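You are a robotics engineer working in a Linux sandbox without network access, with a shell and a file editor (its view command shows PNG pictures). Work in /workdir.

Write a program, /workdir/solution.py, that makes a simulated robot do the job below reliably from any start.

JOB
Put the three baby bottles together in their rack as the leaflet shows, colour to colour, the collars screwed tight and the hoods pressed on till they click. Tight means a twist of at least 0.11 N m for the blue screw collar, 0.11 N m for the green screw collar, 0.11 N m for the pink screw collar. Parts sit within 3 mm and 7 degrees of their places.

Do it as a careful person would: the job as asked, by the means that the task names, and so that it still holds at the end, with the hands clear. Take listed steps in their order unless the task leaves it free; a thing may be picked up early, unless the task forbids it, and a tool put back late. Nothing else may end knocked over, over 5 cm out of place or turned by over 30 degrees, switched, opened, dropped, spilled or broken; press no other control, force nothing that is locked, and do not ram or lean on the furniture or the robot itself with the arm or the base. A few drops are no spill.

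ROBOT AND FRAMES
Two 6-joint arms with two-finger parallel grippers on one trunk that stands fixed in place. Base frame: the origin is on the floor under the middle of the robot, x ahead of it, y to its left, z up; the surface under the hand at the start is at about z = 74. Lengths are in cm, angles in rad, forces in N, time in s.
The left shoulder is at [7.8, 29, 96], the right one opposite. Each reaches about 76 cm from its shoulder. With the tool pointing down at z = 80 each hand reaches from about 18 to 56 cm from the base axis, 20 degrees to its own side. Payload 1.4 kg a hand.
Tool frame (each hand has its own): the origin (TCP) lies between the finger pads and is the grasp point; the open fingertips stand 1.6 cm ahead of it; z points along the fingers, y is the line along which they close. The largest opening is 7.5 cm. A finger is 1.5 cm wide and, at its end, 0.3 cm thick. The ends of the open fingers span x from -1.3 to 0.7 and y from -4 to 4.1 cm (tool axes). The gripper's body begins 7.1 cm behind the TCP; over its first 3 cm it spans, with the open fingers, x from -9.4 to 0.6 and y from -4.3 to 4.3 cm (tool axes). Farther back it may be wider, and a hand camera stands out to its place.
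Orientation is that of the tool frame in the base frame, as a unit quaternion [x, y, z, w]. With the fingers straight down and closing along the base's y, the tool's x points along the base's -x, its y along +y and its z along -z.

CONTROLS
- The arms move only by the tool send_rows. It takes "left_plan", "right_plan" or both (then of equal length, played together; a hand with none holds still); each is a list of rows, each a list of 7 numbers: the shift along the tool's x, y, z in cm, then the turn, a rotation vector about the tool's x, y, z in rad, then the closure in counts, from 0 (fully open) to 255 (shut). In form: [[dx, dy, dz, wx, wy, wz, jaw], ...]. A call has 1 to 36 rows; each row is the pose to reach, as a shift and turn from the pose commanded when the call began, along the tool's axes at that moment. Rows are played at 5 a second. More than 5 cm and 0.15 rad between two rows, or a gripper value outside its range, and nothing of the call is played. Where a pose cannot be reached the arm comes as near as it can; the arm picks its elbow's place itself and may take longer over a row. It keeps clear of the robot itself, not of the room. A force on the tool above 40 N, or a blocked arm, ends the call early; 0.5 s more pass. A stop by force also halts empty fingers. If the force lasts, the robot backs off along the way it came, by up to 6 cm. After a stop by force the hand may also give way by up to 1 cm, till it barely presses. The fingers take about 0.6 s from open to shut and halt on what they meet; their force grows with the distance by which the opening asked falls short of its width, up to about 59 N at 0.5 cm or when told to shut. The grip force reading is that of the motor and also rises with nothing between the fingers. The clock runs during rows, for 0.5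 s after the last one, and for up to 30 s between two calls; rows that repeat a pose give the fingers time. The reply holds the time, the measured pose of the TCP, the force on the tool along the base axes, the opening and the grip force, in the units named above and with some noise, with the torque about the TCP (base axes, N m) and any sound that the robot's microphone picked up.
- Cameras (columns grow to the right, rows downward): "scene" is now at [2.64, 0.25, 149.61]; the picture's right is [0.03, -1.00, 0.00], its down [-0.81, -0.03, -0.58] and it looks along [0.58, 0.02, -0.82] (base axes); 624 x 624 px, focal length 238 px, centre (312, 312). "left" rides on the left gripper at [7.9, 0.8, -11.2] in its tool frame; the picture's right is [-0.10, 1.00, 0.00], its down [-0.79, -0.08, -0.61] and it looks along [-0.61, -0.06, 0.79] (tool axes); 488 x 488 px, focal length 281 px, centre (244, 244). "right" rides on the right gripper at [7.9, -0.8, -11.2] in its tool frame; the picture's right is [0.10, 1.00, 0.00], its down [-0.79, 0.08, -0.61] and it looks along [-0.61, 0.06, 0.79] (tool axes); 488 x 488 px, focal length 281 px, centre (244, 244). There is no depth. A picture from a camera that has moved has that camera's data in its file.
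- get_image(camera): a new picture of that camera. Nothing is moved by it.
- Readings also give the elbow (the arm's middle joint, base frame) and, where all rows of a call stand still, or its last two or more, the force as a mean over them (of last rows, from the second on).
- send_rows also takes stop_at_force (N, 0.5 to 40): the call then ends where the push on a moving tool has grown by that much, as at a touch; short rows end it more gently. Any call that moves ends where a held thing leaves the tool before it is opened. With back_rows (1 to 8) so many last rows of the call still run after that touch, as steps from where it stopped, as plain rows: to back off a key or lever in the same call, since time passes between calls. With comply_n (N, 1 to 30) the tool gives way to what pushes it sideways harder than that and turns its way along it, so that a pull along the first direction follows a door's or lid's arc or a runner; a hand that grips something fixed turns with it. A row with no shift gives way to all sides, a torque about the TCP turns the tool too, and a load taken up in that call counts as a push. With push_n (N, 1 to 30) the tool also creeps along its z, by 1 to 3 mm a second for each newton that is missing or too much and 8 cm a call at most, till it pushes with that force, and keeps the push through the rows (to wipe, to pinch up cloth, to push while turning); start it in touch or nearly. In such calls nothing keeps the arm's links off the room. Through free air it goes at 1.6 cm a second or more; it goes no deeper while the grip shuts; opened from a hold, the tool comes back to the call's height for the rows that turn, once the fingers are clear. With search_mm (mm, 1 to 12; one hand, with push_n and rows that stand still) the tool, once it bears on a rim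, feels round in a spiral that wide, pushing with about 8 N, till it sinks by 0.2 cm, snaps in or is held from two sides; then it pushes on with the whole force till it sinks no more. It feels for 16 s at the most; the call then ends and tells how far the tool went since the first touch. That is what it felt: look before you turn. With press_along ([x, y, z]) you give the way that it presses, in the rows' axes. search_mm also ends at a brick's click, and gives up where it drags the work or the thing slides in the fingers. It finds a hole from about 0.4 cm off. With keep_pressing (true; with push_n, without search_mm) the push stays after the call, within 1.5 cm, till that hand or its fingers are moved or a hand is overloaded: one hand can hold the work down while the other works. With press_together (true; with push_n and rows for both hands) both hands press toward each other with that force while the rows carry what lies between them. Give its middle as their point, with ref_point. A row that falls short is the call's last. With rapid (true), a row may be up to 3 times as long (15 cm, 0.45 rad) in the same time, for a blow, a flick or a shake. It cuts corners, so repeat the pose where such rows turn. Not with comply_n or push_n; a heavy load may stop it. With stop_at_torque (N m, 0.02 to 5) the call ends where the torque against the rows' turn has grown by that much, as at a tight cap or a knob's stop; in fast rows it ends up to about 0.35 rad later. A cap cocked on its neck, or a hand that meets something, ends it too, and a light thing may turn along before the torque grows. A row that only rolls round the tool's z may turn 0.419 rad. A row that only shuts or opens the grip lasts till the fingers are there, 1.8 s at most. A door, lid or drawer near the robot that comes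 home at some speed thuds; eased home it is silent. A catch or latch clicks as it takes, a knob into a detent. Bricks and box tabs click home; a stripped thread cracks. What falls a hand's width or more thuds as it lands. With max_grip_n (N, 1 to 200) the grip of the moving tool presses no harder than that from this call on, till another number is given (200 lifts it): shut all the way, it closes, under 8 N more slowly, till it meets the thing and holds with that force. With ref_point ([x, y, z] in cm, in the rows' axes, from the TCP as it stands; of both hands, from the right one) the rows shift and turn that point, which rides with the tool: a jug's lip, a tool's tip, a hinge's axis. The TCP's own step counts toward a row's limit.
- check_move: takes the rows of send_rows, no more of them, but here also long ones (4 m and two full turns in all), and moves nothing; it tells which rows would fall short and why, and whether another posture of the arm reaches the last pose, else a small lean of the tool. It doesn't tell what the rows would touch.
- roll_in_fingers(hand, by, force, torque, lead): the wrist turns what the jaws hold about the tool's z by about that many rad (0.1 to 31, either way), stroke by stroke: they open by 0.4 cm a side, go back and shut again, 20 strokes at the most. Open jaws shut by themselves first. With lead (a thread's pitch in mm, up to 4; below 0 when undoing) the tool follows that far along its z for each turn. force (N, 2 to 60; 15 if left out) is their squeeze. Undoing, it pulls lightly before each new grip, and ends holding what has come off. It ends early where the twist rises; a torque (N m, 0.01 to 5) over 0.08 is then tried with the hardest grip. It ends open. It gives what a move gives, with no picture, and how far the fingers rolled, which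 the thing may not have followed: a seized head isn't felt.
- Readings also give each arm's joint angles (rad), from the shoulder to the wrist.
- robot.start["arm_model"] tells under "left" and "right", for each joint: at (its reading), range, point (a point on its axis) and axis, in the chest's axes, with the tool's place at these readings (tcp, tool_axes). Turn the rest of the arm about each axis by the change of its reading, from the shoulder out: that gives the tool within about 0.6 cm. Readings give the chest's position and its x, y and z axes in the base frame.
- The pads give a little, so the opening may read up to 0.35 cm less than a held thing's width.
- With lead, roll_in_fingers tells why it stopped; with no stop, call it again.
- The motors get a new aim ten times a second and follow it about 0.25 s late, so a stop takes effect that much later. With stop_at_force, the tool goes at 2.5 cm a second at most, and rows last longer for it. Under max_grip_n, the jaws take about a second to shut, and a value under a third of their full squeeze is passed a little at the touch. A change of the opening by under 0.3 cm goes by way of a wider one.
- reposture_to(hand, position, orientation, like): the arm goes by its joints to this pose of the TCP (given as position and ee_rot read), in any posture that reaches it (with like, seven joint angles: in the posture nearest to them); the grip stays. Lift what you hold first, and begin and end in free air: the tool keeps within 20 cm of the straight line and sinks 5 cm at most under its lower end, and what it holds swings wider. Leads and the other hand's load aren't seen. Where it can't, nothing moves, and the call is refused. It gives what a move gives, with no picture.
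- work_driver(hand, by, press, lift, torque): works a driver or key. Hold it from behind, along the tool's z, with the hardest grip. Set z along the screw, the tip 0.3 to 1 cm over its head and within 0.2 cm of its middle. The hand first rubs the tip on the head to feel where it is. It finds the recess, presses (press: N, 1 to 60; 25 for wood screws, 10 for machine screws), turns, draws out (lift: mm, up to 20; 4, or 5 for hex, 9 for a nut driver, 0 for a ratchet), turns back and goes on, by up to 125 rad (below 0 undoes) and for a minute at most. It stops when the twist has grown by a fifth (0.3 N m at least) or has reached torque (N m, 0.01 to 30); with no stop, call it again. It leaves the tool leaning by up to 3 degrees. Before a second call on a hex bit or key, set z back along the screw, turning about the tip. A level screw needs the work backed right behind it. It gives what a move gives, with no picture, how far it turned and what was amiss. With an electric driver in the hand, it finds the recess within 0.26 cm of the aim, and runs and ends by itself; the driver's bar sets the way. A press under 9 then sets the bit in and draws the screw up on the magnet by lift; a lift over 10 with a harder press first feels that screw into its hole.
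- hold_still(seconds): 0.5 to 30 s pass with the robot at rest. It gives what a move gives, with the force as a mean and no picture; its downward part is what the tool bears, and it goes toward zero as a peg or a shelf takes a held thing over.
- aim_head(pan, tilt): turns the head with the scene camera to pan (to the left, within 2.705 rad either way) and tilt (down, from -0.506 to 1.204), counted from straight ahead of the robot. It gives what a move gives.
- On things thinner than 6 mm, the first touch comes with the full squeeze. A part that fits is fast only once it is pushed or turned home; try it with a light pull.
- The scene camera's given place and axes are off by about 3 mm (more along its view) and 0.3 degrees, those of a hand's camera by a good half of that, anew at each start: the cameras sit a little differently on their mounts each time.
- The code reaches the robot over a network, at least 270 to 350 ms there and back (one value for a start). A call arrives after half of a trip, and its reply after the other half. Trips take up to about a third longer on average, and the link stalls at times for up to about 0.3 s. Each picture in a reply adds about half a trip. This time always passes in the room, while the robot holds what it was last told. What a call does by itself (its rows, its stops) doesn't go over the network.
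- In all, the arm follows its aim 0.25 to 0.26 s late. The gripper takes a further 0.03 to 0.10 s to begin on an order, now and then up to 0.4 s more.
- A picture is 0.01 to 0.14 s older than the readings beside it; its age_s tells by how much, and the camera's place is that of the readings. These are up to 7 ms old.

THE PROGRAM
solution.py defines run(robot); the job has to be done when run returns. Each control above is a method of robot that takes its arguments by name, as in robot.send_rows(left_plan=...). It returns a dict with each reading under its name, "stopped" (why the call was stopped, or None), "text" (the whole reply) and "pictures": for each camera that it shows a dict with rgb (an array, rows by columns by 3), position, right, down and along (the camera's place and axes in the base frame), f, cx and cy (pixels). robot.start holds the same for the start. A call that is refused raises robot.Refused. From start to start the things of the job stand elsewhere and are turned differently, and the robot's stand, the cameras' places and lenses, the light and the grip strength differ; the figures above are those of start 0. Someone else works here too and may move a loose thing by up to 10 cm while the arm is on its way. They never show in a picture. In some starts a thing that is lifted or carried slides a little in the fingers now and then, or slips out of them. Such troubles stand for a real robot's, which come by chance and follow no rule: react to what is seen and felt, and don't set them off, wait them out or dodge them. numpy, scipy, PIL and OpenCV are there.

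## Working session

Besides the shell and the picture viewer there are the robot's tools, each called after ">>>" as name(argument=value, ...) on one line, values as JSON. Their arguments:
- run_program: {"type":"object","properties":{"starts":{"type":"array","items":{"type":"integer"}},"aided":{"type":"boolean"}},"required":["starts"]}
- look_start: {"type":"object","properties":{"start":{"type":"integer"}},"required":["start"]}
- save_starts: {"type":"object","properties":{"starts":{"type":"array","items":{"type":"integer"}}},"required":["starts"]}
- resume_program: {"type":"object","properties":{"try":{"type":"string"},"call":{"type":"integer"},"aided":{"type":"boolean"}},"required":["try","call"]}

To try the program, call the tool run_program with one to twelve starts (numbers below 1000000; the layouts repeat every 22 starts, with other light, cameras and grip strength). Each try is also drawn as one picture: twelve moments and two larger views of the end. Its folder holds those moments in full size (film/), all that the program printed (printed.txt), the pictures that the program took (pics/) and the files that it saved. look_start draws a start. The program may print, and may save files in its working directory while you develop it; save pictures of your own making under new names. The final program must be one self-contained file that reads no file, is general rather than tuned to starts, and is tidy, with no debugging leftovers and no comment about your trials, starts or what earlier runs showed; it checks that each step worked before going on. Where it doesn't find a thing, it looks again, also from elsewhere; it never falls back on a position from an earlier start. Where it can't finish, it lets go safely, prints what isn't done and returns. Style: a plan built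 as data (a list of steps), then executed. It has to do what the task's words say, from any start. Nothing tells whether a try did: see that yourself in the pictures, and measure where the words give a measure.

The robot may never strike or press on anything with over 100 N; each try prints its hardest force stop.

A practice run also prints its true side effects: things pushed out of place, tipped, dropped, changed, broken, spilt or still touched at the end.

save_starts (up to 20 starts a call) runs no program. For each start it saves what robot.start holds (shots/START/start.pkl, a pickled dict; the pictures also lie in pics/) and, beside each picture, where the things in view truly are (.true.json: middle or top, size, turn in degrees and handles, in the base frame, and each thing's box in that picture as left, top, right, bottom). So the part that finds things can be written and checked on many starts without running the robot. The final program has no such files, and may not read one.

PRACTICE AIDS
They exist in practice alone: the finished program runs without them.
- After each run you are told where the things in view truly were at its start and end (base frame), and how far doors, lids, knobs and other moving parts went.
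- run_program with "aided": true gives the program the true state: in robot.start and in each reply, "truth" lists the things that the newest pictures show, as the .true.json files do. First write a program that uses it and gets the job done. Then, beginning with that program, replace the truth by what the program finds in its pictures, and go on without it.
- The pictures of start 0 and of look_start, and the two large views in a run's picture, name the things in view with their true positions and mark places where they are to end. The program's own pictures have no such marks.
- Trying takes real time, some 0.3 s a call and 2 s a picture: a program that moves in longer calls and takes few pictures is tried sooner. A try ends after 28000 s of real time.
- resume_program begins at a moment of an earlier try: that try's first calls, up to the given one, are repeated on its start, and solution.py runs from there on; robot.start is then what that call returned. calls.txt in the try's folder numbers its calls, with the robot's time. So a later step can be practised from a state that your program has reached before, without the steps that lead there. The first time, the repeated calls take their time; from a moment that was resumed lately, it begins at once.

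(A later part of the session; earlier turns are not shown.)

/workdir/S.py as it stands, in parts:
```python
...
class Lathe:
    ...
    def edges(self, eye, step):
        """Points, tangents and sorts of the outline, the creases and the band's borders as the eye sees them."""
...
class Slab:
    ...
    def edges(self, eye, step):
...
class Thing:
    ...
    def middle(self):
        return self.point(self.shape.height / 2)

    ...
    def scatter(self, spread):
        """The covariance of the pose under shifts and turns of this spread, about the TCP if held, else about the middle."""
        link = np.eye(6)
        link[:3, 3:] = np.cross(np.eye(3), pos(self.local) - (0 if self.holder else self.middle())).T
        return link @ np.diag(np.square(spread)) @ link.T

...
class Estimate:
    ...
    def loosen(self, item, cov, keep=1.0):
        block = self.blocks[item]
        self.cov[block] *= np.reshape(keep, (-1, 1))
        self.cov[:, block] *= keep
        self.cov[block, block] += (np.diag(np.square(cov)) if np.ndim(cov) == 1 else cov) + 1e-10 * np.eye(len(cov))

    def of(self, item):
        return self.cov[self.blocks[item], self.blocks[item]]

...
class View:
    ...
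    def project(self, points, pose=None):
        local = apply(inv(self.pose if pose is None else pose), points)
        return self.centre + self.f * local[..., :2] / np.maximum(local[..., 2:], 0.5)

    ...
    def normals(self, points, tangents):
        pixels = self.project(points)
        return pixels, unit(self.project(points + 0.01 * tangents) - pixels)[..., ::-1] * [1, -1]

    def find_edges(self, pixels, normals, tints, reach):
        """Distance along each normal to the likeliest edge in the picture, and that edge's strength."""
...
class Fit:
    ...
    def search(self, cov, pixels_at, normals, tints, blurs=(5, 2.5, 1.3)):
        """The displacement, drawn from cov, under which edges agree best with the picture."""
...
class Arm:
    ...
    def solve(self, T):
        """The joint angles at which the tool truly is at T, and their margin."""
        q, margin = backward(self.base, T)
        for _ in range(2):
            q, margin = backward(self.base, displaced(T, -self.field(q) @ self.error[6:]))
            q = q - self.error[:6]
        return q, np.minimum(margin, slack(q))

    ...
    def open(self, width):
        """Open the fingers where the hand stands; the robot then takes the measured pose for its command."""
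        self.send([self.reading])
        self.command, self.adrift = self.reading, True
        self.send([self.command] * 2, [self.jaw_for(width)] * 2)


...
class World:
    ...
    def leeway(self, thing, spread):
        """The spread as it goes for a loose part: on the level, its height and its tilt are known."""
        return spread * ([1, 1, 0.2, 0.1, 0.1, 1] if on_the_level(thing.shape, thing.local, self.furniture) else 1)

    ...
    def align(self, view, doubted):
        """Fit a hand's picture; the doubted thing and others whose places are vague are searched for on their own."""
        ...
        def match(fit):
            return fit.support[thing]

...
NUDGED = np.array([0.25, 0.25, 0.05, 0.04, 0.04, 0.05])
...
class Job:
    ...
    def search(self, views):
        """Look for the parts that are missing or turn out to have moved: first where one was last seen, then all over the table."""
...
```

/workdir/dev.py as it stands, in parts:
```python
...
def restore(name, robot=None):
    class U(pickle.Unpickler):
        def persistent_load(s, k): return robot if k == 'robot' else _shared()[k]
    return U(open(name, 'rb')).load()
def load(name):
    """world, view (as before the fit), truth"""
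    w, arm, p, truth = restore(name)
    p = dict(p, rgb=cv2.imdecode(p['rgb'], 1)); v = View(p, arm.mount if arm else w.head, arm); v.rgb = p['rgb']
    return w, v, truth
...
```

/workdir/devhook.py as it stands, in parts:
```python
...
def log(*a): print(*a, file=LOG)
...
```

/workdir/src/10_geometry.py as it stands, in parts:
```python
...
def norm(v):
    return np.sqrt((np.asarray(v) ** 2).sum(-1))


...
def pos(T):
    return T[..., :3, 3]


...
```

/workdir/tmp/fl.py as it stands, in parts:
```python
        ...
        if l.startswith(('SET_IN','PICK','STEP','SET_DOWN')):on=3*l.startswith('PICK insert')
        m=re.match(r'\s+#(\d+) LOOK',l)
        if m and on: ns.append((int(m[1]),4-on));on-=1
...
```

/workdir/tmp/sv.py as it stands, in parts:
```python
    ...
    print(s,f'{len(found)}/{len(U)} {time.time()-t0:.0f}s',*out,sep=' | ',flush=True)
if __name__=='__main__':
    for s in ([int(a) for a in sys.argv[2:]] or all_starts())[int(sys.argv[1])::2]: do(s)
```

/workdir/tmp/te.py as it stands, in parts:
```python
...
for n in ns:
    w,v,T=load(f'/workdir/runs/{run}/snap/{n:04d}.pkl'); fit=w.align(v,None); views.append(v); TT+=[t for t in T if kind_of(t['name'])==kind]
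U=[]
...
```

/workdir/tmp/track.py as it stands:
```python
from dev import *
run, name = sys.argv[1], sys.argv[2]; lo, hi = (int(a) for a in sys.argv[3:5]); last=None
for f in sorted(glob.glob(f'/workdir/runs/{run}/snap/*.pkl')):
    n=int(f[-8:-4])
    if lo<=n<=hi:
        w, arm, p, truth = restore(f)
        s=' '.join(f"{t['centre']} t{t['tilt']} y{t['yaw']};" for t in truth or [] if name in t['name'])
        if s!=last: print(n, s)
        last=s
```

View /workdir/tmp/m.png

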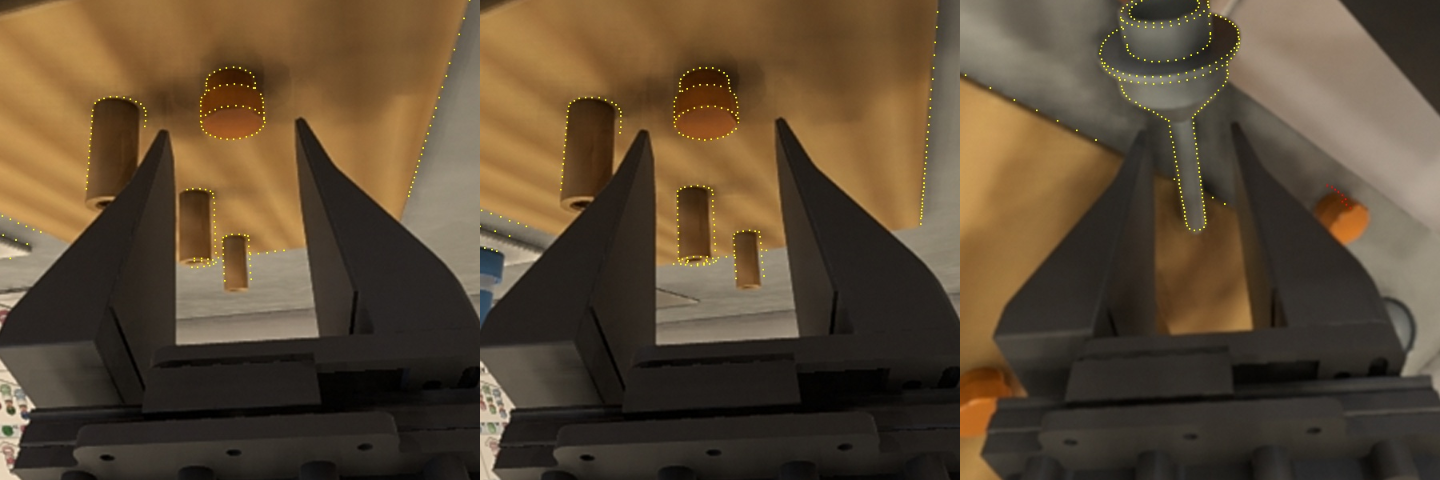

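```bash
cd /workdir; for d in runs/04[23]_*; do echo -n "$(basename $d | cut -c2-) "; awk '/^PICK/{k=($2=="insert"); if(k){for(i=1;i<=NF;i++) if($i=="lean") s=substr($(i-1),1,1) $(i+1)}} /closed/{if(k) printf "%s:%s ", s, $3; k=0}' $d/log.txt; echo; done; cd tmp; python3 - <<'E'
from dev import *
for r in sorted(glob.glob('/workdir/runs/043_*')):
    f=sorted(glob.glob(r+'/snap/*.pkl')); w,*_=restore(f[len(f)//3])
    print(r[-7:],*[f'{a.name[0]} {pos(a.mount.offset)} sd{np.sqrt(np.diag(w.estimate.of(a.mount))[2]):.3f}' for a in w.arms])
E
sed -n 1,125p /workdir/src/40_fit.py
```

```text
42_start40 l18:2.17 r18:2.16 
42_start44 l18:2.14 l24:2.16 l42:2.14 
42_start46 l18:2.17 l30:2.15 r18:2.16 
42_start49 l24:2.17 r24:2.16 r24:2.17 
42_start51 l18:2.16 l-54:0.01 l-54:0.0 r18:2.15 
42_start52 l12:2.19 l18:2.14 l42:2.14 r24:2.2 
42_start59 l24:2.17 l36:2.15 r30:2.19 
42_start61 l12:2.15 l30:2.15 r24:2.16 
42_start64 l18:2.18 l24:2.15 r24:2.13 
42_start77 l24:2.17 l36:2.15 l156:2.15 l84:2.17 
42_start85 l18:2.14 l30:2.16 l54:2.16 
43_start45 l30:2.17 l42:2.19 r36:2.17 
43_start47 l18:2.15 l24:2.12 r6:2.16 
43_start48 l6:2.17 l12:2.17 r12:2.15 
43_start53 l36:2.17 r24:2.18 r24:2.17 
43_start54 l6:2.16 l24:2.15 r0:2.17 
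43_start56 r18:2.16 r12:2.16 r12:2.15 
43_start57 l24:2.14 r24:2.16 r18:2.17 
43_start60 l6:2.15 l36:2.16 r30:2.16 
43_start62 l18:2.18 l24:2.13 r24:2.18 
43_start65 l18:2.14 l30:2.04 l30:0.0 r6:2.15 r63:1.7 l156:1.68 r-36:2.17 r156:2.15 
43_start72 l6:2.17 l18:2.16 
43_start73 l24:2.17 r24:2.17 l156:1.66 r-30:0.0 l156:2.16 l-30:2.17 l156:2.15 r-42:2.17 
start45 l [-0.1  -0.17  0.08] sd0.020 r [ 0.04 -0.09 -0.12] sd0.024
start47 l [-0.05  0.06  0.06] sd0.019 r [-0.01 -0.06 -0.01] sd0.029
start48 l [-0.04 -0.23 -0.19] sd0.016 r [ 0.03 -0.14  0.28] sd0.029
start53 l [ 0.11  0.02 -0.05] sd0.050 r [ 0.   -0.09 -0.16] sd0.018
start54 l [ 0.09 -0.03  0.18] sd0.017 r [-0.08 -0.2  -0.05] sd0.030
start56 l [ 0.14 -0.14  0.1 ] sd0.026 r [ 0.21 -0.   -0.07] sd0.030
start57 l [-0.13 -0.12 -0.08] sd0.017 r [-0.1   0.01 -0.  ] sd0.029
start60 l [ 0.07 -0.17  0.18] sd0.019 r [-0.08 -0.08  0.08] sd0.029
start62 l [ 0.06 -0.31  0.24] sd0.019 r [ 0.03 -0.15  0.1 ] sd0.034
start65 l [ 0.06  0.08 -0.07] sd0.026 r [-0.06  0.07  0.02] sd0.021
start72 l [-0.06 -0.11  0.08] sd0.011 r [-0.16 -0.06 -0.08] sd0.014
start73 l [ 0.16 -0.22  0.08] sd0.012 r [ 0.12  0.05 -0.18] sd0.028
class Fit:
    """Brings the estimate into line with one picture."""

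    def __init__(self, view, things, estimate):
        self.view, self.estimate = view, estimate
        self.things = [thing for thing in things if thing.holder in (None, view.arm)]
        self.total = np.zeros(len(estimate.cov))
        self.information = np.zeros_like(estimate.cov)
        self.support, self.count, self.outlines = Counter(), Counter(), {}
        self.random = np.random.default_rng(0)
        self.trace()

    def trace(self, things=None):
        for thing in things or self.things:
            self.outlines[thing] = self.view.outline(thing, self.things)

    def edges(self, thing):
        points, tangents, tints = self.outlines[thing]
        pose = thing.pose()
        return apply(pose, points), tangents @ axes(pose).T, tints

    def nudge(self, d):
        self.total = self.total + d
        self.estimate.nudge(d)
        self.view.locate()

    def search(self, cov, pixels_at, normals, tints, blurs=(5, 2.5, 1.3)):
        """The displacement, drawn from cov, under which edges agree best with the picture."""
        values, vectors = np.linalg.eigh(cov)
        root = vectors * np.sqrt(np.maximum(values, 0))
        spread = norm(pixels_at(root.T) - pixels_at(np.zeros((1, 6)))).mean(1)
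        best = np.zeros((1, 6))
        for k, blur in enumerate(blurs):
            if blur > 1.5 * spread.max() and k < len(blurs) - 1:
                continue
            first = len(best) == 1
            count = int(np.clip(25 * np.prod(1 + 1.5 * spread / blur), 100, 2500)) if first else 400
            noise = self.random.normal(size=(count, 6)) * (1.3 if first else np.minimum(0.7, 0.8 * blur / (spread + 1e-9)))
            trial = np.vstack([best, best[np.arange(count) % len(best)] + noise])
            score = np.concatenate([self.view.agreement(pixels_at(part @ root.T), normals, tints, blur).mean(1)
                                    for part in np.array_split(trial, 1 + count // 400)])
            best = trial[np.argsort((trial ** 2).sum(1) * 0.004 / blur - score)[:8]]
        return root @ best[0]

    def take(self, item, link, d):
        """Nudge everything as is likeliest if link @ item's error is d."""
        block = self.estimate.blocks[item]
        cross = self.estimate.cov[:, block] @ link.T
        self.nudge(cross @ np.linalg.solve(link @ cross[block], d))

    def find_hand(self, leave_out=()):
        view = self.view
        found = [self.edges(thing) for thing in self.things if not thing.holder and thing not in leave_out]
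        points, tangents, tints = (column[::1 + len(column) // 350] for column in map(np.vstack, zip(*found)))
        if len(points) > 20:
            link, camera = view.arm.error_map(view.q), view.given @ view.mount.offset
            d = self.search(link @ self.estimate.of(view.arm) @ link.T, lambda d: view.project(points, displaced(view.tool, d) @ camera),
                            view.normals(points, tangents)[1], tints)
            self.take(view.arm, link, d)
            self.trace()

    def find_thing(self, thing):
        points, _, tints = self.outlines[thing]
        if len(points) > 8:
            parent = self.view.tool if thing.holder else np.eye(4)
            d = self.search(self.estimate.of(thing), lambda d: self.view.project(apply(parent @ displaced(thing.local, d), points)),
                            self.view.normals(*self.edges(thing)[:2])[1], tints)
            self.take(thing, np.eye(6), d)
            self.trace([thing])

    def measure(self, thing, points, tangents, tints, reach):
        """Normal equations from the edges of one thing (None: the fingers)."""
        view, blocks = self.view, self.estimate.blocks
        pixels, normals = view.normals(points, tangents)
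        miss, strength = view.find_edges(pixels, normals, tints, reach)
        pull = np.c_[normals * view.f, -(normals * (pixels - view.centre)).sum(1)] @ axes(view.pose).T
        pull /= ((points - view.eye) @ view.pose[:3, 2])[:, None]

        def about(origin, frame=np.eye(4)):
            return np.c_[pull @ axes(frame), np.cross(points - origin, pull) @ axes(frame)]

        columns = {view.mount: -about(view.eye, view.tool @ view.given)}
        if thing:
            columns[thing] = about(pos(thing.pose()), view.tool if thing.holder else np.eye(4))
            if view.arm and not thing.holder:
                columns[view.arm] = -about(pos(view.tool)) @ view.arm.error_map(view.q)
        weight = (strength > 0.02) / (1 + (miss / (0.3 * reach)) ** 2) ** 2 * min(1, 40 / len(miss)) / 0.6 ** 2
        # The edges of one thing err together by a part of a pixel, and most so in the size that they give it.
        middle = points.mean(0)
        shared = about(middle, along(middle, unit(middle - view.eye)))
        shared *= np.array([0.2, 0.2, 0.7 if thing and thing.kind in SHAPES else 0.25, 0.2, 0.2, 0.2]) / (np.sqrt((shared ** 2).mean(0)) + 1e-6)
        J = np.c_[np.hstack(list(columns.values())), miss]
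        rest = J - shared @ np.linalg.solve((shared.T * weight) @ shared + np.eye(6), (shared.T * weight) @ J)
        self.support[thing], self.count[thing] = ((abs(rest[:, -1]) < 1.2) & (strength > 0.025)).mean(), len(miss)
        normal = (J[:, :-1].T * weight) @ rest
        return np.r_[tuple(blocks[item] for item in columns)], normal[:, :-1], normal[:, -1]

    def refine(self, reaches, leave_out=(), least=0.0):
        """Pull the edges onto the picture's; with things left out, what the others do not tell stays as it was found."""
        view, cov, start = self.view, self.estimate.cov, self.total * bool(leave_out)
        for reach in reaches:
            found = [(thing, *self.edges(thing)) for thing in self.things if thing not in leave_out]
            if view.arm and not view.arm.held and view.width > 2.2:
                points, tangents = along_line(FINGER_OUTLINE, 0.2)
                found.append((None, apply(view.tool, finger_points(points, view.width)), finger_points(tangents, 0) @ axes(view.tool).T,
                              np.zeros((2 * len(points), 2))))
            self.information, slope = np.zeros_like(cov), np.zeros(len(cov))
            for thing, points, tangents, tints in found:
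                if len(points) >= 6:
                    index, information, pull = self.measure(thing, points, tangents, tints, reach)
                    if self.support[thing] >= least:
                        self.information[np.ix_(index, index)] += information
                        slope[index] += pull
            total = start + cov @ np.linalg.solve(np.eye(len(cov)) + self.information @ cov, slope + self.information @ (self.total - start))
            self.nudge(total - self.total)

    def quality(self):
        """The share of the expected edges that were found."""
        seen = [thing for thing in self.things if not thing.holder]
        return (10 + sum(self.support[thing] * self.count[thing] for thing in seen)) / (10 + sum(self.count[thing] for thing in seen))

    def commit(self):
        cov = self.estimate.cov
        cov = cov @ np.linalg.inv(np.eye(len(cov)) + self.information @ cov)
        self.estimate.cov = (cov + cov.T) / 2
```

```bash
cd /workdir/tmp; cat > depth.py <<'E'
from dev import *
import re
# size cue of the part alone, against the fitted distance, in the last look before each grip
def cue(run,n,kind):
    w,v,T=load(f'/workdir/runs/{run}/snap/{n:04d}.pkl')
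    t=min([t for t in w.things if t.kind==kind and not t.seated],key=lambda t:norm(t.middle()-pos(v.tool)))
    w.estimate.loosen(t,t.scatter(w.leeway(t,0.2*NUDGED))); fit=w.align(v,t)
    P,tan,tints=fit.edges(t); keep=tints.any(1); P,tan,tints=P[keep],tan[keep],tints[keep]
    px,nm=v.normals(P,tan); miss,st=v.find_edges(px,nm,tints,2); c=v.project(t.middle()[None])[0]
    A=np.c_[nm,((px-c)*nm).sum(1)]; wt=(st>0.025)/(1+(miss/.7)**2)**2
    s=np.linalg.solve((A.T*wt)@A,(A.T*wt)@miss)[2]
    return -s*norm(v.eye-t.middle()), fit, w, v, T
if __name__=='__main__':
  kind=sys.argv[1]
  for d in sorted(sum([glob.glob(f'/workdir/runs/{a}*') for a in sys.argv[2:]],[])):
    run=os.path.basename(d); out=[]; on=False
    for l in open(d+'/log.txt'):
        if l.startswith('PICK'): on=re.match(r'PICK (\w+ )?'+kind+r' \[',l); lean=re.search(r'(left|right) lean (\S+)',l)
        m=re.match(r'  #(\d+) LOOK',l)
        if m: n=int(m[1])
        m=re.match(r'  #(\d+) closed (\S+)',l)
        if m and on: out.append(f'{lean[1][0]}{lean[2]} w{m[2]} {cue(run,n,kind)[0]:+.2f}'); on=False
    print(run[-7:],*out,sep=' | ')
E
python3 depth.py insert 043 | cut -c1-200; python3 depth.py teat 043_start48 043_start65; python3 - <<'E'
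from depth import *
d,fit,w,v,T=cue('043_start65',265,'insert')
print([(str(t),fit.count[t],round(fit.support[t],2)) for t in fit.things if fit.count[t]])
print([(t['name'],t['centre'],t['yaw']) for t in T if 'board' in t['name'] or 'rack' in t['name']])
for f in w.furniture: print(f,f.middle(),np.degrees(np.arctan2(f.local[1,0],f.local[0,0])))
E
```

```text
start45 | l30 w2.17 +0.17 | l42 w2.19 +0.01 | r36 w2.17 +0.06
start47 | l18 w2.15 -0.01 | l24 w2.12 -0.01 | r6 w2.16 +0.07
start48 | l6 w2.17 +0.06 | l12 w2.17 +0.05 | r12 w2.15 +0.16
start53 | l36 w2.17 +0.07 | r24 w2.18 +0.02 | r24 w2.17 +0.02
start54 | l6 w2.16 +0.15 | l24 w2.15 +0.31 | r0 w2.17 +0.09
start56 | r18 w2.16 +0.10 | r12 w2.16 +0.09 | r12 w2.15 +0.14
start57 | l24 w2.14 +0.46 | r24 w2.16 +0.13 | r18 w2.17 +0.07
start60 | l6 w2.15 +0.11 | l36 w2.16 +0.12 | r30 w2.16 +0.01
start62 | l18 w2.18 +0.10 | l24 w2.13 +0.10 | r24 w2.18 +0.05
start65 | l18 w2.14 -0.03 | l30 w2.04 +0.19 | l30 w0.0 +0.07 | r6 w2.15 +0.05 | r63 w1.7 -0.11 | l156 w1.68 +0.03 | r-36 w2.17 +0.28 | r156 w2.15 -0.04
start72 | l6 w2.17 +0.12 | l18 w2.16 -0.03
start73 | l24 w2.17 +0.12 | r24 w2.17 +0.09 | l156 w1.66 -0.02 | r-30 w0.0 +0.14 | l156 w2.16 -0.09 | l-30 w2.17 +0.21 | l156 w2.15 -0.02 | r-42 w2.17 +0.05
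start48 | l6 w3.9 -0.02 | l6 w2.96 -0.04 | l24 w3.03 +0.11 | r12 w3.03 -0.03
start65 | r24 w3.03 +0.09 | r6 w3.03 +0.01
[('rack', 79, np.float64(0.95)), ('board', 154, np.float64(0.66)), ('insert', 16, np.float64(0.81)), ('insert', 63, np.float64(0.92)), ('blue bottle', 65, np.float64(0.85)), ('green bottle', 15, np.float64(1.0)), ('teat', 7, np.float64(0.86)), ('tube', 33, np.float64(0.73))]
[]
rack [46.1  -7.55 74.4 ] -0.072880900294838
board [43.3  23.11 74.4 ] -0.0910894223424225
board [ 42.6  -37.94  74.4 ] -0.64986852213432
```

```bash
cd /workdir; grep -E "#(26[2-8]|28[4-9]|290) " runs/043_start65/log.txt | grep -v LOOK | cut -c1-170; grep -B14 "closed 3.9" runs/043_start48/log.txt | cut -c1-190 | tail -13; cd tmp; python3 track.py 043_start65 insert 255 300 | cut -c1-200; python3 track.py 043_start48 teat 0 330 | cut -c1-200 | head -4; python3 - <<'E'
from dev import *
ims=[cv2.imread(f'/workdir/runs/{r}/snap/{n:04d}.jpg')[200:900,150:850] for r,n in (('043_start65',263),('043_start65',271))]
cv2.imwrite('m.png',np.hstack(ims))
E
```

```text
  #262 t=477.2 l 11r at [31.84 27.75 80.01] miss [-0.35 -0.22 -0.07] dq [-12  -3   0  16  -7  -8] F [-0.4 -2.   2.9] T [0.01 0.09 0.08] w 4.05
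  #264 t=480.0 l 4r at [32.5  27.8  78.69] miss [-0.01 -0.06  0.07] dq [-1 -4  1  2  2  0] F [-0.5 -2.5  4.5] T [-0.09  0.13  0.03] w 4.05
  #266 t=482.9 l 5r at [32.78 27.96 77.39] miss [-0.08  0.14 -0.07] dq [ 6  2  0  2  1 -1] F [-3.  -0.5  3.3] T [-0.09  0.11 -0.03] w 4.05
  #267 t=484.2 l 2r at [32.87 27.69 77.43] miss [-0.   -0.12  0.  ] dq [-5  0 -1  1  0  0] F [-0.2  1.5  0.7] T [-0.01  0.08 -0.04] w 4.05
  #268 closed 2.04 34.1
  #284 t=512.2 l 6r at [32.65 28.08 79.82] miss [-0.21  0.05 -0.25] dq [-1  9 -1  4 -4 -1] F [ 0.6 -1.4  3.4] T [0.03 0.11 0.11] w 4.03
  #286 t=515.0 l 4r at [33.3  28.02 78.66] miss [0.1  0.08 0.04] dq [ 3  2 -5  4 -1 -2] F [-0.1 -1.   4.5] T [0.02 0.1  0.07] w 4.03
  #288 t=517.9 l 5r at [33.28 27.88 77.39] miss [-0.22  0.02 -0.07] dq [ 1 -2  7 -3  0  0] F [0.  0.9 4.2] T [0.05 0.12 0.12] w 4.03
  #289 t=519.1 l 2r at [33.44 27.9  77.45] miss [-0.05  0.02 -0.01] dq [ 0 -1  0  2 -1  1] F [0.5 0.4 0.2] T [0.   0.09 0.02] w 4.03
  #290 closed 0.0 22.6
STEP seat teat blue #273 t=484.3 cpu=54
PICK teat [ 29.39 -11.54  76.33] t3 left lean 6 w3.14 d0 final True fall 0.00 rest [46.27 11.91 84.76] t0
  #275 t=490.9 r 12r at [ 27.47 -32.48 115.66] miss [-0.42  0.09  0.25] dq [  9 -22   6  -2   9   1] F [1.1 2.1 4.6] T [ 0.07 -0.1  -0.06] w 4.16
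  #276 t=495.5 l 17r at [ 28.95 -11.21  82.1 ] miss [-0.14 -0.13  0.02] dq [-4 -1  2 -3  0 -1] F [-5.   9.4  0.3] T [ 0.08  0.12 -0.08] w 4.94
   second guess FLIP teat 0.77 -> kept
  #277 LOOK q=0.84 n=633 l dp [-0.16  0.35 -0.26] dw [ 0.9 -0.1 -0. ] teat:[-0.05 -0.64  0.04]/6d s0.77n103 ERR [ 0.13 -0.63 -0.35] t9/13
   seek teat r2 -> 0.64 [ 29.43 -11.93  76.35] t9
  #278 t=499.2 l 7r at [ 29.29 -11.64  77.57] miss [-0.11  0.03 -0.1 ] dq [-3 -1  6 -4 -3 -1] F [ 0.3 -1.1  3.3] T [0.12 0.01 0.11] w 4.94
  #279 LOOK q=0.82 n=608 l dp [ 0.05  0.16 -0.1 ] dw [ 0.2 -0.2 -0.1] teat:[ 0.   -0.03  0.03]/1d s0.76n145 ERR [ 0.16 -0.63 -0.32] t10/13
  #280 t=502.0 l 5r at [ 29.34 -11.68  76.42] miss [-0.08  0.16 -0.08] dq [ 0  2  0  6 -1 -1] F [-1.2  0.2  4. ] T [0.12 0.01 0.1 ] w 4.94
  #281 t=503.3 l 2r at [ 29.36 -11.68  76.42] miss [-0.06  0.16 -0.01] dq [ 0  1 -2  9 -1  1] F [-2.1  2.8  0.6] T [ 0.09  0.02 -0.12] w 4.94
  #282 t=504.6 l 2r at [ 29.37 -11.73  76.44] miss [-0.05  0.1   0.  ] dq [0 0 0 5 0 1] F [-0.7  2.5 -0.9] T [ 0.07  0.   -0.08] w 4.94
  #283 closed 3.9 32.2
256 [46.1, 2.1, 86.1] t3 y-71.0; [33.5, 27.8, 75.7] t0 y-105.0; [36.7, -1.4, 74.9] t0 y-98.0;
260 [46.2, 2.1, 85.8] t0 y-71.0; [33.5, 27.8, 75.7] t0 y-105.0; [36.7, -1.4, 74.9] t0 y-98.0;
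271 [46.2, 2.1, 85.8] t0 y-71.0; [34.2, 27.8, 75.7] t0 y-87.0; [36.7, -1.4, 74.9] t0 y-98.0;
298 [46.2, 2.1, 85.8] t0 y-71.0; [43.4, 10.0, 75.1] t90 y-91.0; [36.7, -1.4, 74.9] t0 y-98.0;
6 [29.3, -11.3, 76.7] t13 y102.0; [54.1, -15.8, 77.1] t0 y160.0; [56.3, 5.2, 76.3] t0 y-23.0; [52.5, -24.4, 77.2] t0 y-3.0; [39.9, -33.6, 77.2] t0 y105.0;
291 [29.4, -11.3, 76.7] t13 y101.0; [54.1, -15.8, 77.1] t0 y160.0; [56.3, 5.2, 76.3] t0 y-23.0; [52.5, -24.4, 77.2] t0 y-3.0; [39.9, -33.6, 77.2] t0 y105.0;
305 [29.3, -11.4, 80.6] t16 y103.0; [54.1, -15.8, 77.1] t0 y160.0; [56.3, 5.2, 76.3] t0 y-23.0; [52.5, -24.4, 77.2] t0 y-3.0; [39.9, -33.6, 77.2] t0 y105.0;
307 [46.1, 12.3, 92.0] t3 y144.0; [54.1, -15.8, 77.1] t0 y160.0; [56.3, 5.2, 76.3] t0 y-23.0; [52.5, -24.4, 77.2] t0 y-3.0; [39.9, -33.6, 77.2] t0 y105.0;
```

View /workdir/tmp/m.png

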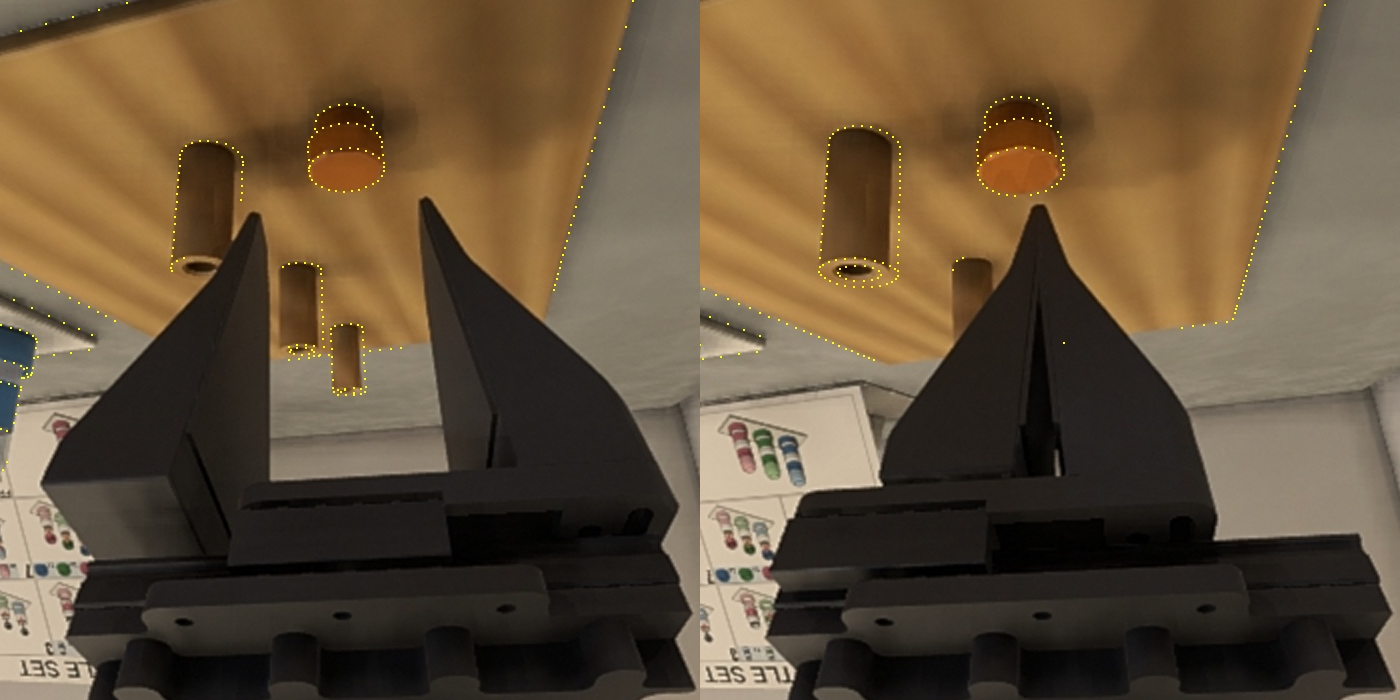

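```bash
cd /workdir; grep -n "^STEP seat [it]" runs/043_start73/log.txt | sed -n 4,20p; awk '/^STEP seat insert pink/{f=1} /^STEP seat teat blue/{f=0} f' runs/043_start73/log.txt | grep -v "^  #.* [lr] [0-9]*r at\|second guess.*kept\|DIP\|FOUND\|plan insert\|^attempt" | sed -E 's/ [lr] dp \[[^]]*\]//; s/ dw \[[^]]*\]//; s/  +/ /g; s/\[ /[/g; s/q=.* insert://' | cut -c1-130 | head -100
```

```text
265:STEP seat insert blue #214 t=397.5 cpu=62
298:STEP seat insert green #239 t=435.1 cpu=66
334:STEP seat insert pink #266 t=478.7 cpu=69
439:STEP seat insert pink #326 t=659.6 cpu=87
463:STEP seat insert pink #346 t=702.0 cpu=89
573:STEP seat insert pink #411 t=894.6 cpu=109
674:STEP seat teat blue #487 t=1051.1 cpu=129
710:STEP seat teat green #516 t=1102.8 cpu=133
743:STEP seat teat pink #542 t=1148.9 cpu=136
917:STEP seat teat pink #666 t=1335.9 cpu=148
1092:STEP seat teat pink #787 t=1520.9 cpu=160
STEP seat insert pink #266 t=478.7 cpu=69
 #270 LOOK [0. 0. 0.]/0d s0.00n0 ERR [0.81 -0.4 -0.07] t0/0
 #272 LOOK [0. 0. 0.]/0d s0.00n0 ERR [0.81 -0.4 -0.07] t0/0
 #274 LOOK [0. 0. 0.]/0d s0.00n0 ERR [0.81 -0.4 -0.07] t0/0
INSPECTED insert [63.31 44.33 74.85] t180 ERR [1.01 -0.27 -0.05] t180/180
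PICK insert [63.31 44.33 74.85] t180 left lean 156 w1.80 d1.5 final False fall 0.05 rest [39.9 19.32 75.82] t85
 #276 LOOK [-0.1 -0. 0. ]/0d s0.69n59 ERR [0.92 -0.27 -0.05] t180/180
 seek insert r2 -> 0.80 [63.22 44.33 74.85] t180
 #278 LOOK [-0.02 -0.01 0. ]/0d s0.87n63 ERR [0.9 -0.28 -0.05] t180/180
 #281 closed 1.66 32.0
 second guess insert 0.70 -> 0.82 TAKEN
 #283 LOOK [0.26 -0.03 0.19]/2d s0.82n66 ERR [0.97 -0.25 -0.24] t178/180
SET_DOWN insert [63.57 44.25 78.76] t178 left lean 154 w1.76 d1.5 final False fall 0.05 rest [39.78 18.9 75.82] t85
 #285 LOOK [0.01 -0. -0.01]/0d s0.86n63 ERR [0.83 -0.36 0.06] t97/99
PICK insert [40.63 18.9 75.9 ] t85 left lean 84 w2.22 d0 final True fall 0.00 rest [52.12 -11.86 84.9 ] t0
 #292 LOOK [-0.35 0.01 -0. ]/0d s0.68n68 ERR [0.78 -0.3 -0. ] t85/73
 seek insert r2 -> 0.61 [40.35 18.89 75.65] t0
PICK insert [40.35 18.89 75.65] t0 right lean 36 w2.22 d0 final True fall 0.15 rest [52.13 -11.86 84.9 ] t0
 #295 LOOK [-0.04 -0.24 -0. ]/0d s0.59n61 ERR [0.81 -0.55 -0.25] t0/73
 seek insert r2 -> 0.54 [40.46 19.13 75.89] t85
PICK insert [40.46 19.13 75.89] t85 left lean 84 w2.22 d0 final True fall 0.00 rest [52.13 -11.86 84.9 ] t0
 #298 LOOK [0.12 -0.21 0. ]/0d s0.54n69 ERR [1.08 -0.28 -0.01] t85/73
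 seek insert r2 -> 0.51 [40.7 18.94 75.65] t0
PICK insert [40.7 18.94 75.65] t0 right lean 36 w2.22 d0 final True fall 0.15 rest [52.13 -11.86 84.9 ] t0
 #301 LOOK [-0.39 -0.34 -0. ]/0d s0.65n65 ERR [0.81 -0.6 -0.25] t0/73
 seek insert r2 -> 0.56 [40.59 19.15 75.89] t85
PICK insert [40.59 19.15 75.89] t85 left lean 84 w2.22 d0 final True fall 0.00 rest [52.13 -11.86 84.9 ] t0
 #304 LOOK [-0.03 -0.22 0. ]/2d s0.44n66 ERR [1.08 -0.28 -0.01] t85/73
 seek insert r2 -> 0.50 [40.71 18.91 75.65] t0
PICK insert [40.71 18.91 75.65] t0 right lean 36 w2.22 d0 final True fall 0.15 rest [52.12 -11.86 84.9 ] t0
 #307 LOOK [-0.27 0.3 0. ]/0d s0.60n58 ERR [0.94 0.01 -0.25] t0/73
 seek insert r2 -> 0.55 [40.62 19.18 75.9 ] t85
PICK insert [40.62 19.18 75.9 ] t85 left lean 84 w2.22 d0 final True fall 0.00 rest [52.13 -11.86 84.9 ] t0
 #310 LOOK [0.15 -0.17 0. ]/0d s0.41n66 ERR [1.27 -0.19 -0. ] t85/73
 seek insert r2 -> 0.49 [40.7 19.03 75.65] t0
PICK insert [40.7 19.03 75.65] t0 right lean 36 w2.22 d0 final True fall 0.15 rest [52.13 -11.86 84.9 ] t0
 #313 LOOK [-0.57 -0.69 -0. ]/0d s0.57n61 ERR [0.62 -0.87 -0.25] t0/73
 seek insert r2 -> 0.54 [40.53 19.11 75.9 ] t85
PICK insert [40.53 19.11 75.9 ] t85 left lean 84 w2.22 d0 final True fall 0.00 rest [52.13 -11.86 84.9 ] t0
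 #316 LOOK [-0.03 -0.11 0. ]/4d s0.54n67 ERR [1.06 -0.23 -0. ] t85/73
 seek insert r2 -> 0.53 [40.7 18.94 75.65] t0
PICK insert [40.7 18.94 75.65] t0 right lean 36 w2.22 d0 final True fall 0.15 rest [52.13 -11.85 84.9 ] t0
 #319 LOOK [-0.25 0.4 0. ]/0d s0.62n52 ERR [0.95 0.13 -0.25] t0/73
 seek insert r2 -> 0.56 [40.54 19.19 75.9 ] t85
PICK insert [40.54 19.19 75.9 ] t85 left lean 84 w2.22 d0 final True fall 0.00 rest [52.13 -11.86 84.9 ] t0
 #322 LOOK [0.12 -0.23 0. ]/2d s0.55n71 ERR [1.14 -0.22 -0. ] t85/73
 seek insert r2 -> 0.53 [40.7 18.94 75.65] t0
PICK insert [40.7 18.94 75.65] t0 right lean 36 w2.22 d0 final True fall 0.15 rest [52.13 -11.86 84.9 ] t0
 #325 LOOK [-0.36 -0.26 -0. ]/0d s0.69n64 ERR [0.84 -0.53 -0.25] t0/73
 seek insert r2 -> 0.54 [40.67 19.17 75.89] t85
TROUBLE seat insert pink the insert does not get to its seat
STEP free_hands #325 t=655.8 cpu=86
STEP seat insert pink #326 t=659.6 cpu=87
 #329 LOOK [0.08 -0.16 0. ]/0d s0.52n58 ERR [1.25 -0.18 -0.01] t85/73
 #331 LOOK [0. -0. 0.]/0d s0.51n49 ERR [1.25 -0.19 -0.01] t85/73
 #333 LOOK [0. -0. 0.]/0d s0.62n45 ERR [1.26 -0.19 -0.01] t85/73
INSPECTED insert [40.64 18.93 75.89] t85 ERR [1.14 -0.27 -0.01] t85/73
PICK insert [40.64 18.93 75.89] t85 right lean -30 w2.22 d0 final True fall 0.15 rest [52.13 -11.85 84.9 ] t0
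 #336 LOOK [-0.02 -0.07 -0. ]/1d s0.91n34 ERR [1.12 -0.34 -0.01] t85/73
 #338 LOOK [0. -0.01 -0. ]/0d s0.90n29 ERR [1.13 -0.34 -0.01] t85/73
 #342 closed 0.0 0.1
TROUBLE seat insert pink the insert was missed by the fingers
STEP free_hands #345 t=699.7 cpu=89
STEP seat insert pink #346 t=702.0 cpu=89
 #350 LOOK q=0.85 n=532 ERR [-1.07 0.26 0.19] t85/180
 #352 LOOK q=0.84 n=562 ERR [-1.08 0.27 0.19] t85/180
 #354 LOOK q=0.82 n=613 ERR [-1.08 0.27 0.19] t85/180
 #356 LOOK q=0.80 n=633 ERR [-1.08 0.27 0.19] t85/180
 #358 LOOK q=0.81 n=654 ERR [-1.09 0.27 0.19] t85/180
 #360 LOOK q=0.84 n=607 ERR [-1.09 0.27 0.19] t85/180
INSPECTED insert [42.5 18.35 75.65] t180 ERR [0.8 -0.25 -0.05] t180/180
PICK insert [42.5 18.35 75.65] t180 left lean 156 w1.80 d1.5 final False fall 0.05 rest [41.42 19.34 75.82] t85
 #362 LOOK [0.08 -0.03 0. ]/0d s0.71n55 ERR [0.88 -0.28 -0.05] t180/180
 seek insert r2 -> 0.68 [42.58 18.32 75.65] t180
 #364 LOOK [-0.05 0.06 0. ]/0d s0.87n60 ERR [0.83 -0.22 -0.05] t180/180
 #366 closed 2.16 30.8
 #368 LOOK [0.07 -0.04 0.04]/0d s0.86n71 ERR [0.8 -0.27 0. ] t180/178
SET_DOWN insert [42.6 18.43 79.7 ] t180 left lean 156 w2.26 d1.5 final False fall 0.05 rest [41.42 19.34 75.82] t85
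 #370 LOOK [0.01 0. 0. ]/0d s0.93n70 ERR [0.84 -0.2 0.06] t105/106
PICK insert [42.15 18.91 75.9 ] t85 left lean 84 w2.22 d0 final True fall 0.00 rest [52.12 -11.85 84.9 ] t0
 #377 LOOK [-1.14 0.46 -0. ]/2d s0.69n71 ERR [0.8 -0.15 -0. ] t85/73
 seek insert r2 -> 0.60 [41.1 19.34 75.65] t0
PICK insert [41.1 19.34 75.65] t0 right lean 36 w2.22 d0 final True fall 0.15 rest [52.13 -11.85 84.9 ] t0
 #380 LOOK [-0.23 -0.5 -0. ]/0d s0.70n64 ERR [0.67 -0.66 -0.25] t0/73
 seek insert r2 -> 0.55 [41.14 19.38 75.89] t85
PICK insert [41.14 19.38 75.89] t85 left lean 84 w2.22 d0 final True fall 0.00 rest [52.13 -11.85 84.9 ] t0
 #383 LOOK [0.07 -0.08 0. ]/5d s0.61n67 ERR [0.96 -0.17 -0.01] t85/73
 seek insert r2 -> 0.54 [41.21 19.35 75.65] t0
PICK insert [41.21 19.35 75.65] t0 right lean 36 w2.22 d0 final True fall 0.15 rest [52.13 -11.85 84.9 ] t0
 #386 LOOK [-0.32 -0.46 -0. ]/0d s0.60n60 ERR [0.68 -0.61 -0.25] t0/73
 seek insert r2 -> 0.55 [41.17 19.44 75.89] t85
PICK insert [41.17 19.44 75.89] t85 left lean 84 w2.22 d0 final True fall 0.00 rest [52.13 -11.85 84.9 ] t0
 #389 LOOK [-0.03 0. -0. ]/0d s0.52n69 ERR [0.94 -0.06 -0.01] t85/73
 seek insert r2 -> 0.58 [41.19 19.33 75.65] t0
PICK insert [41.19 19.33 75.65] t0 right lean 36 w2.22 d0 final True fall 0.15 rest [52.13 -11.85 84.9 ] t0
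 #392 LOOK [-0.27 -0.44 -0. ]/0d s0.61n61 ERR [0.72 -0.61 -0.25] t0/73
 seek insert r2 -> 0.51 [41.26 19.51 75.87] t85
PICK insert [41.26 19.51 75.87] t85 left lean 84 w2.22 d0 final True fall 0.00 rest [52.13 -11.85 84.9 ] t0
 #395 LOOK [-0.1 -0.1 0. ]/0d s0.60n67 ERR [0.96 -0.09 -0.03] t85/73
 seek insert r2 -> 0.58 [41.28 19.38 75.65] t0
```

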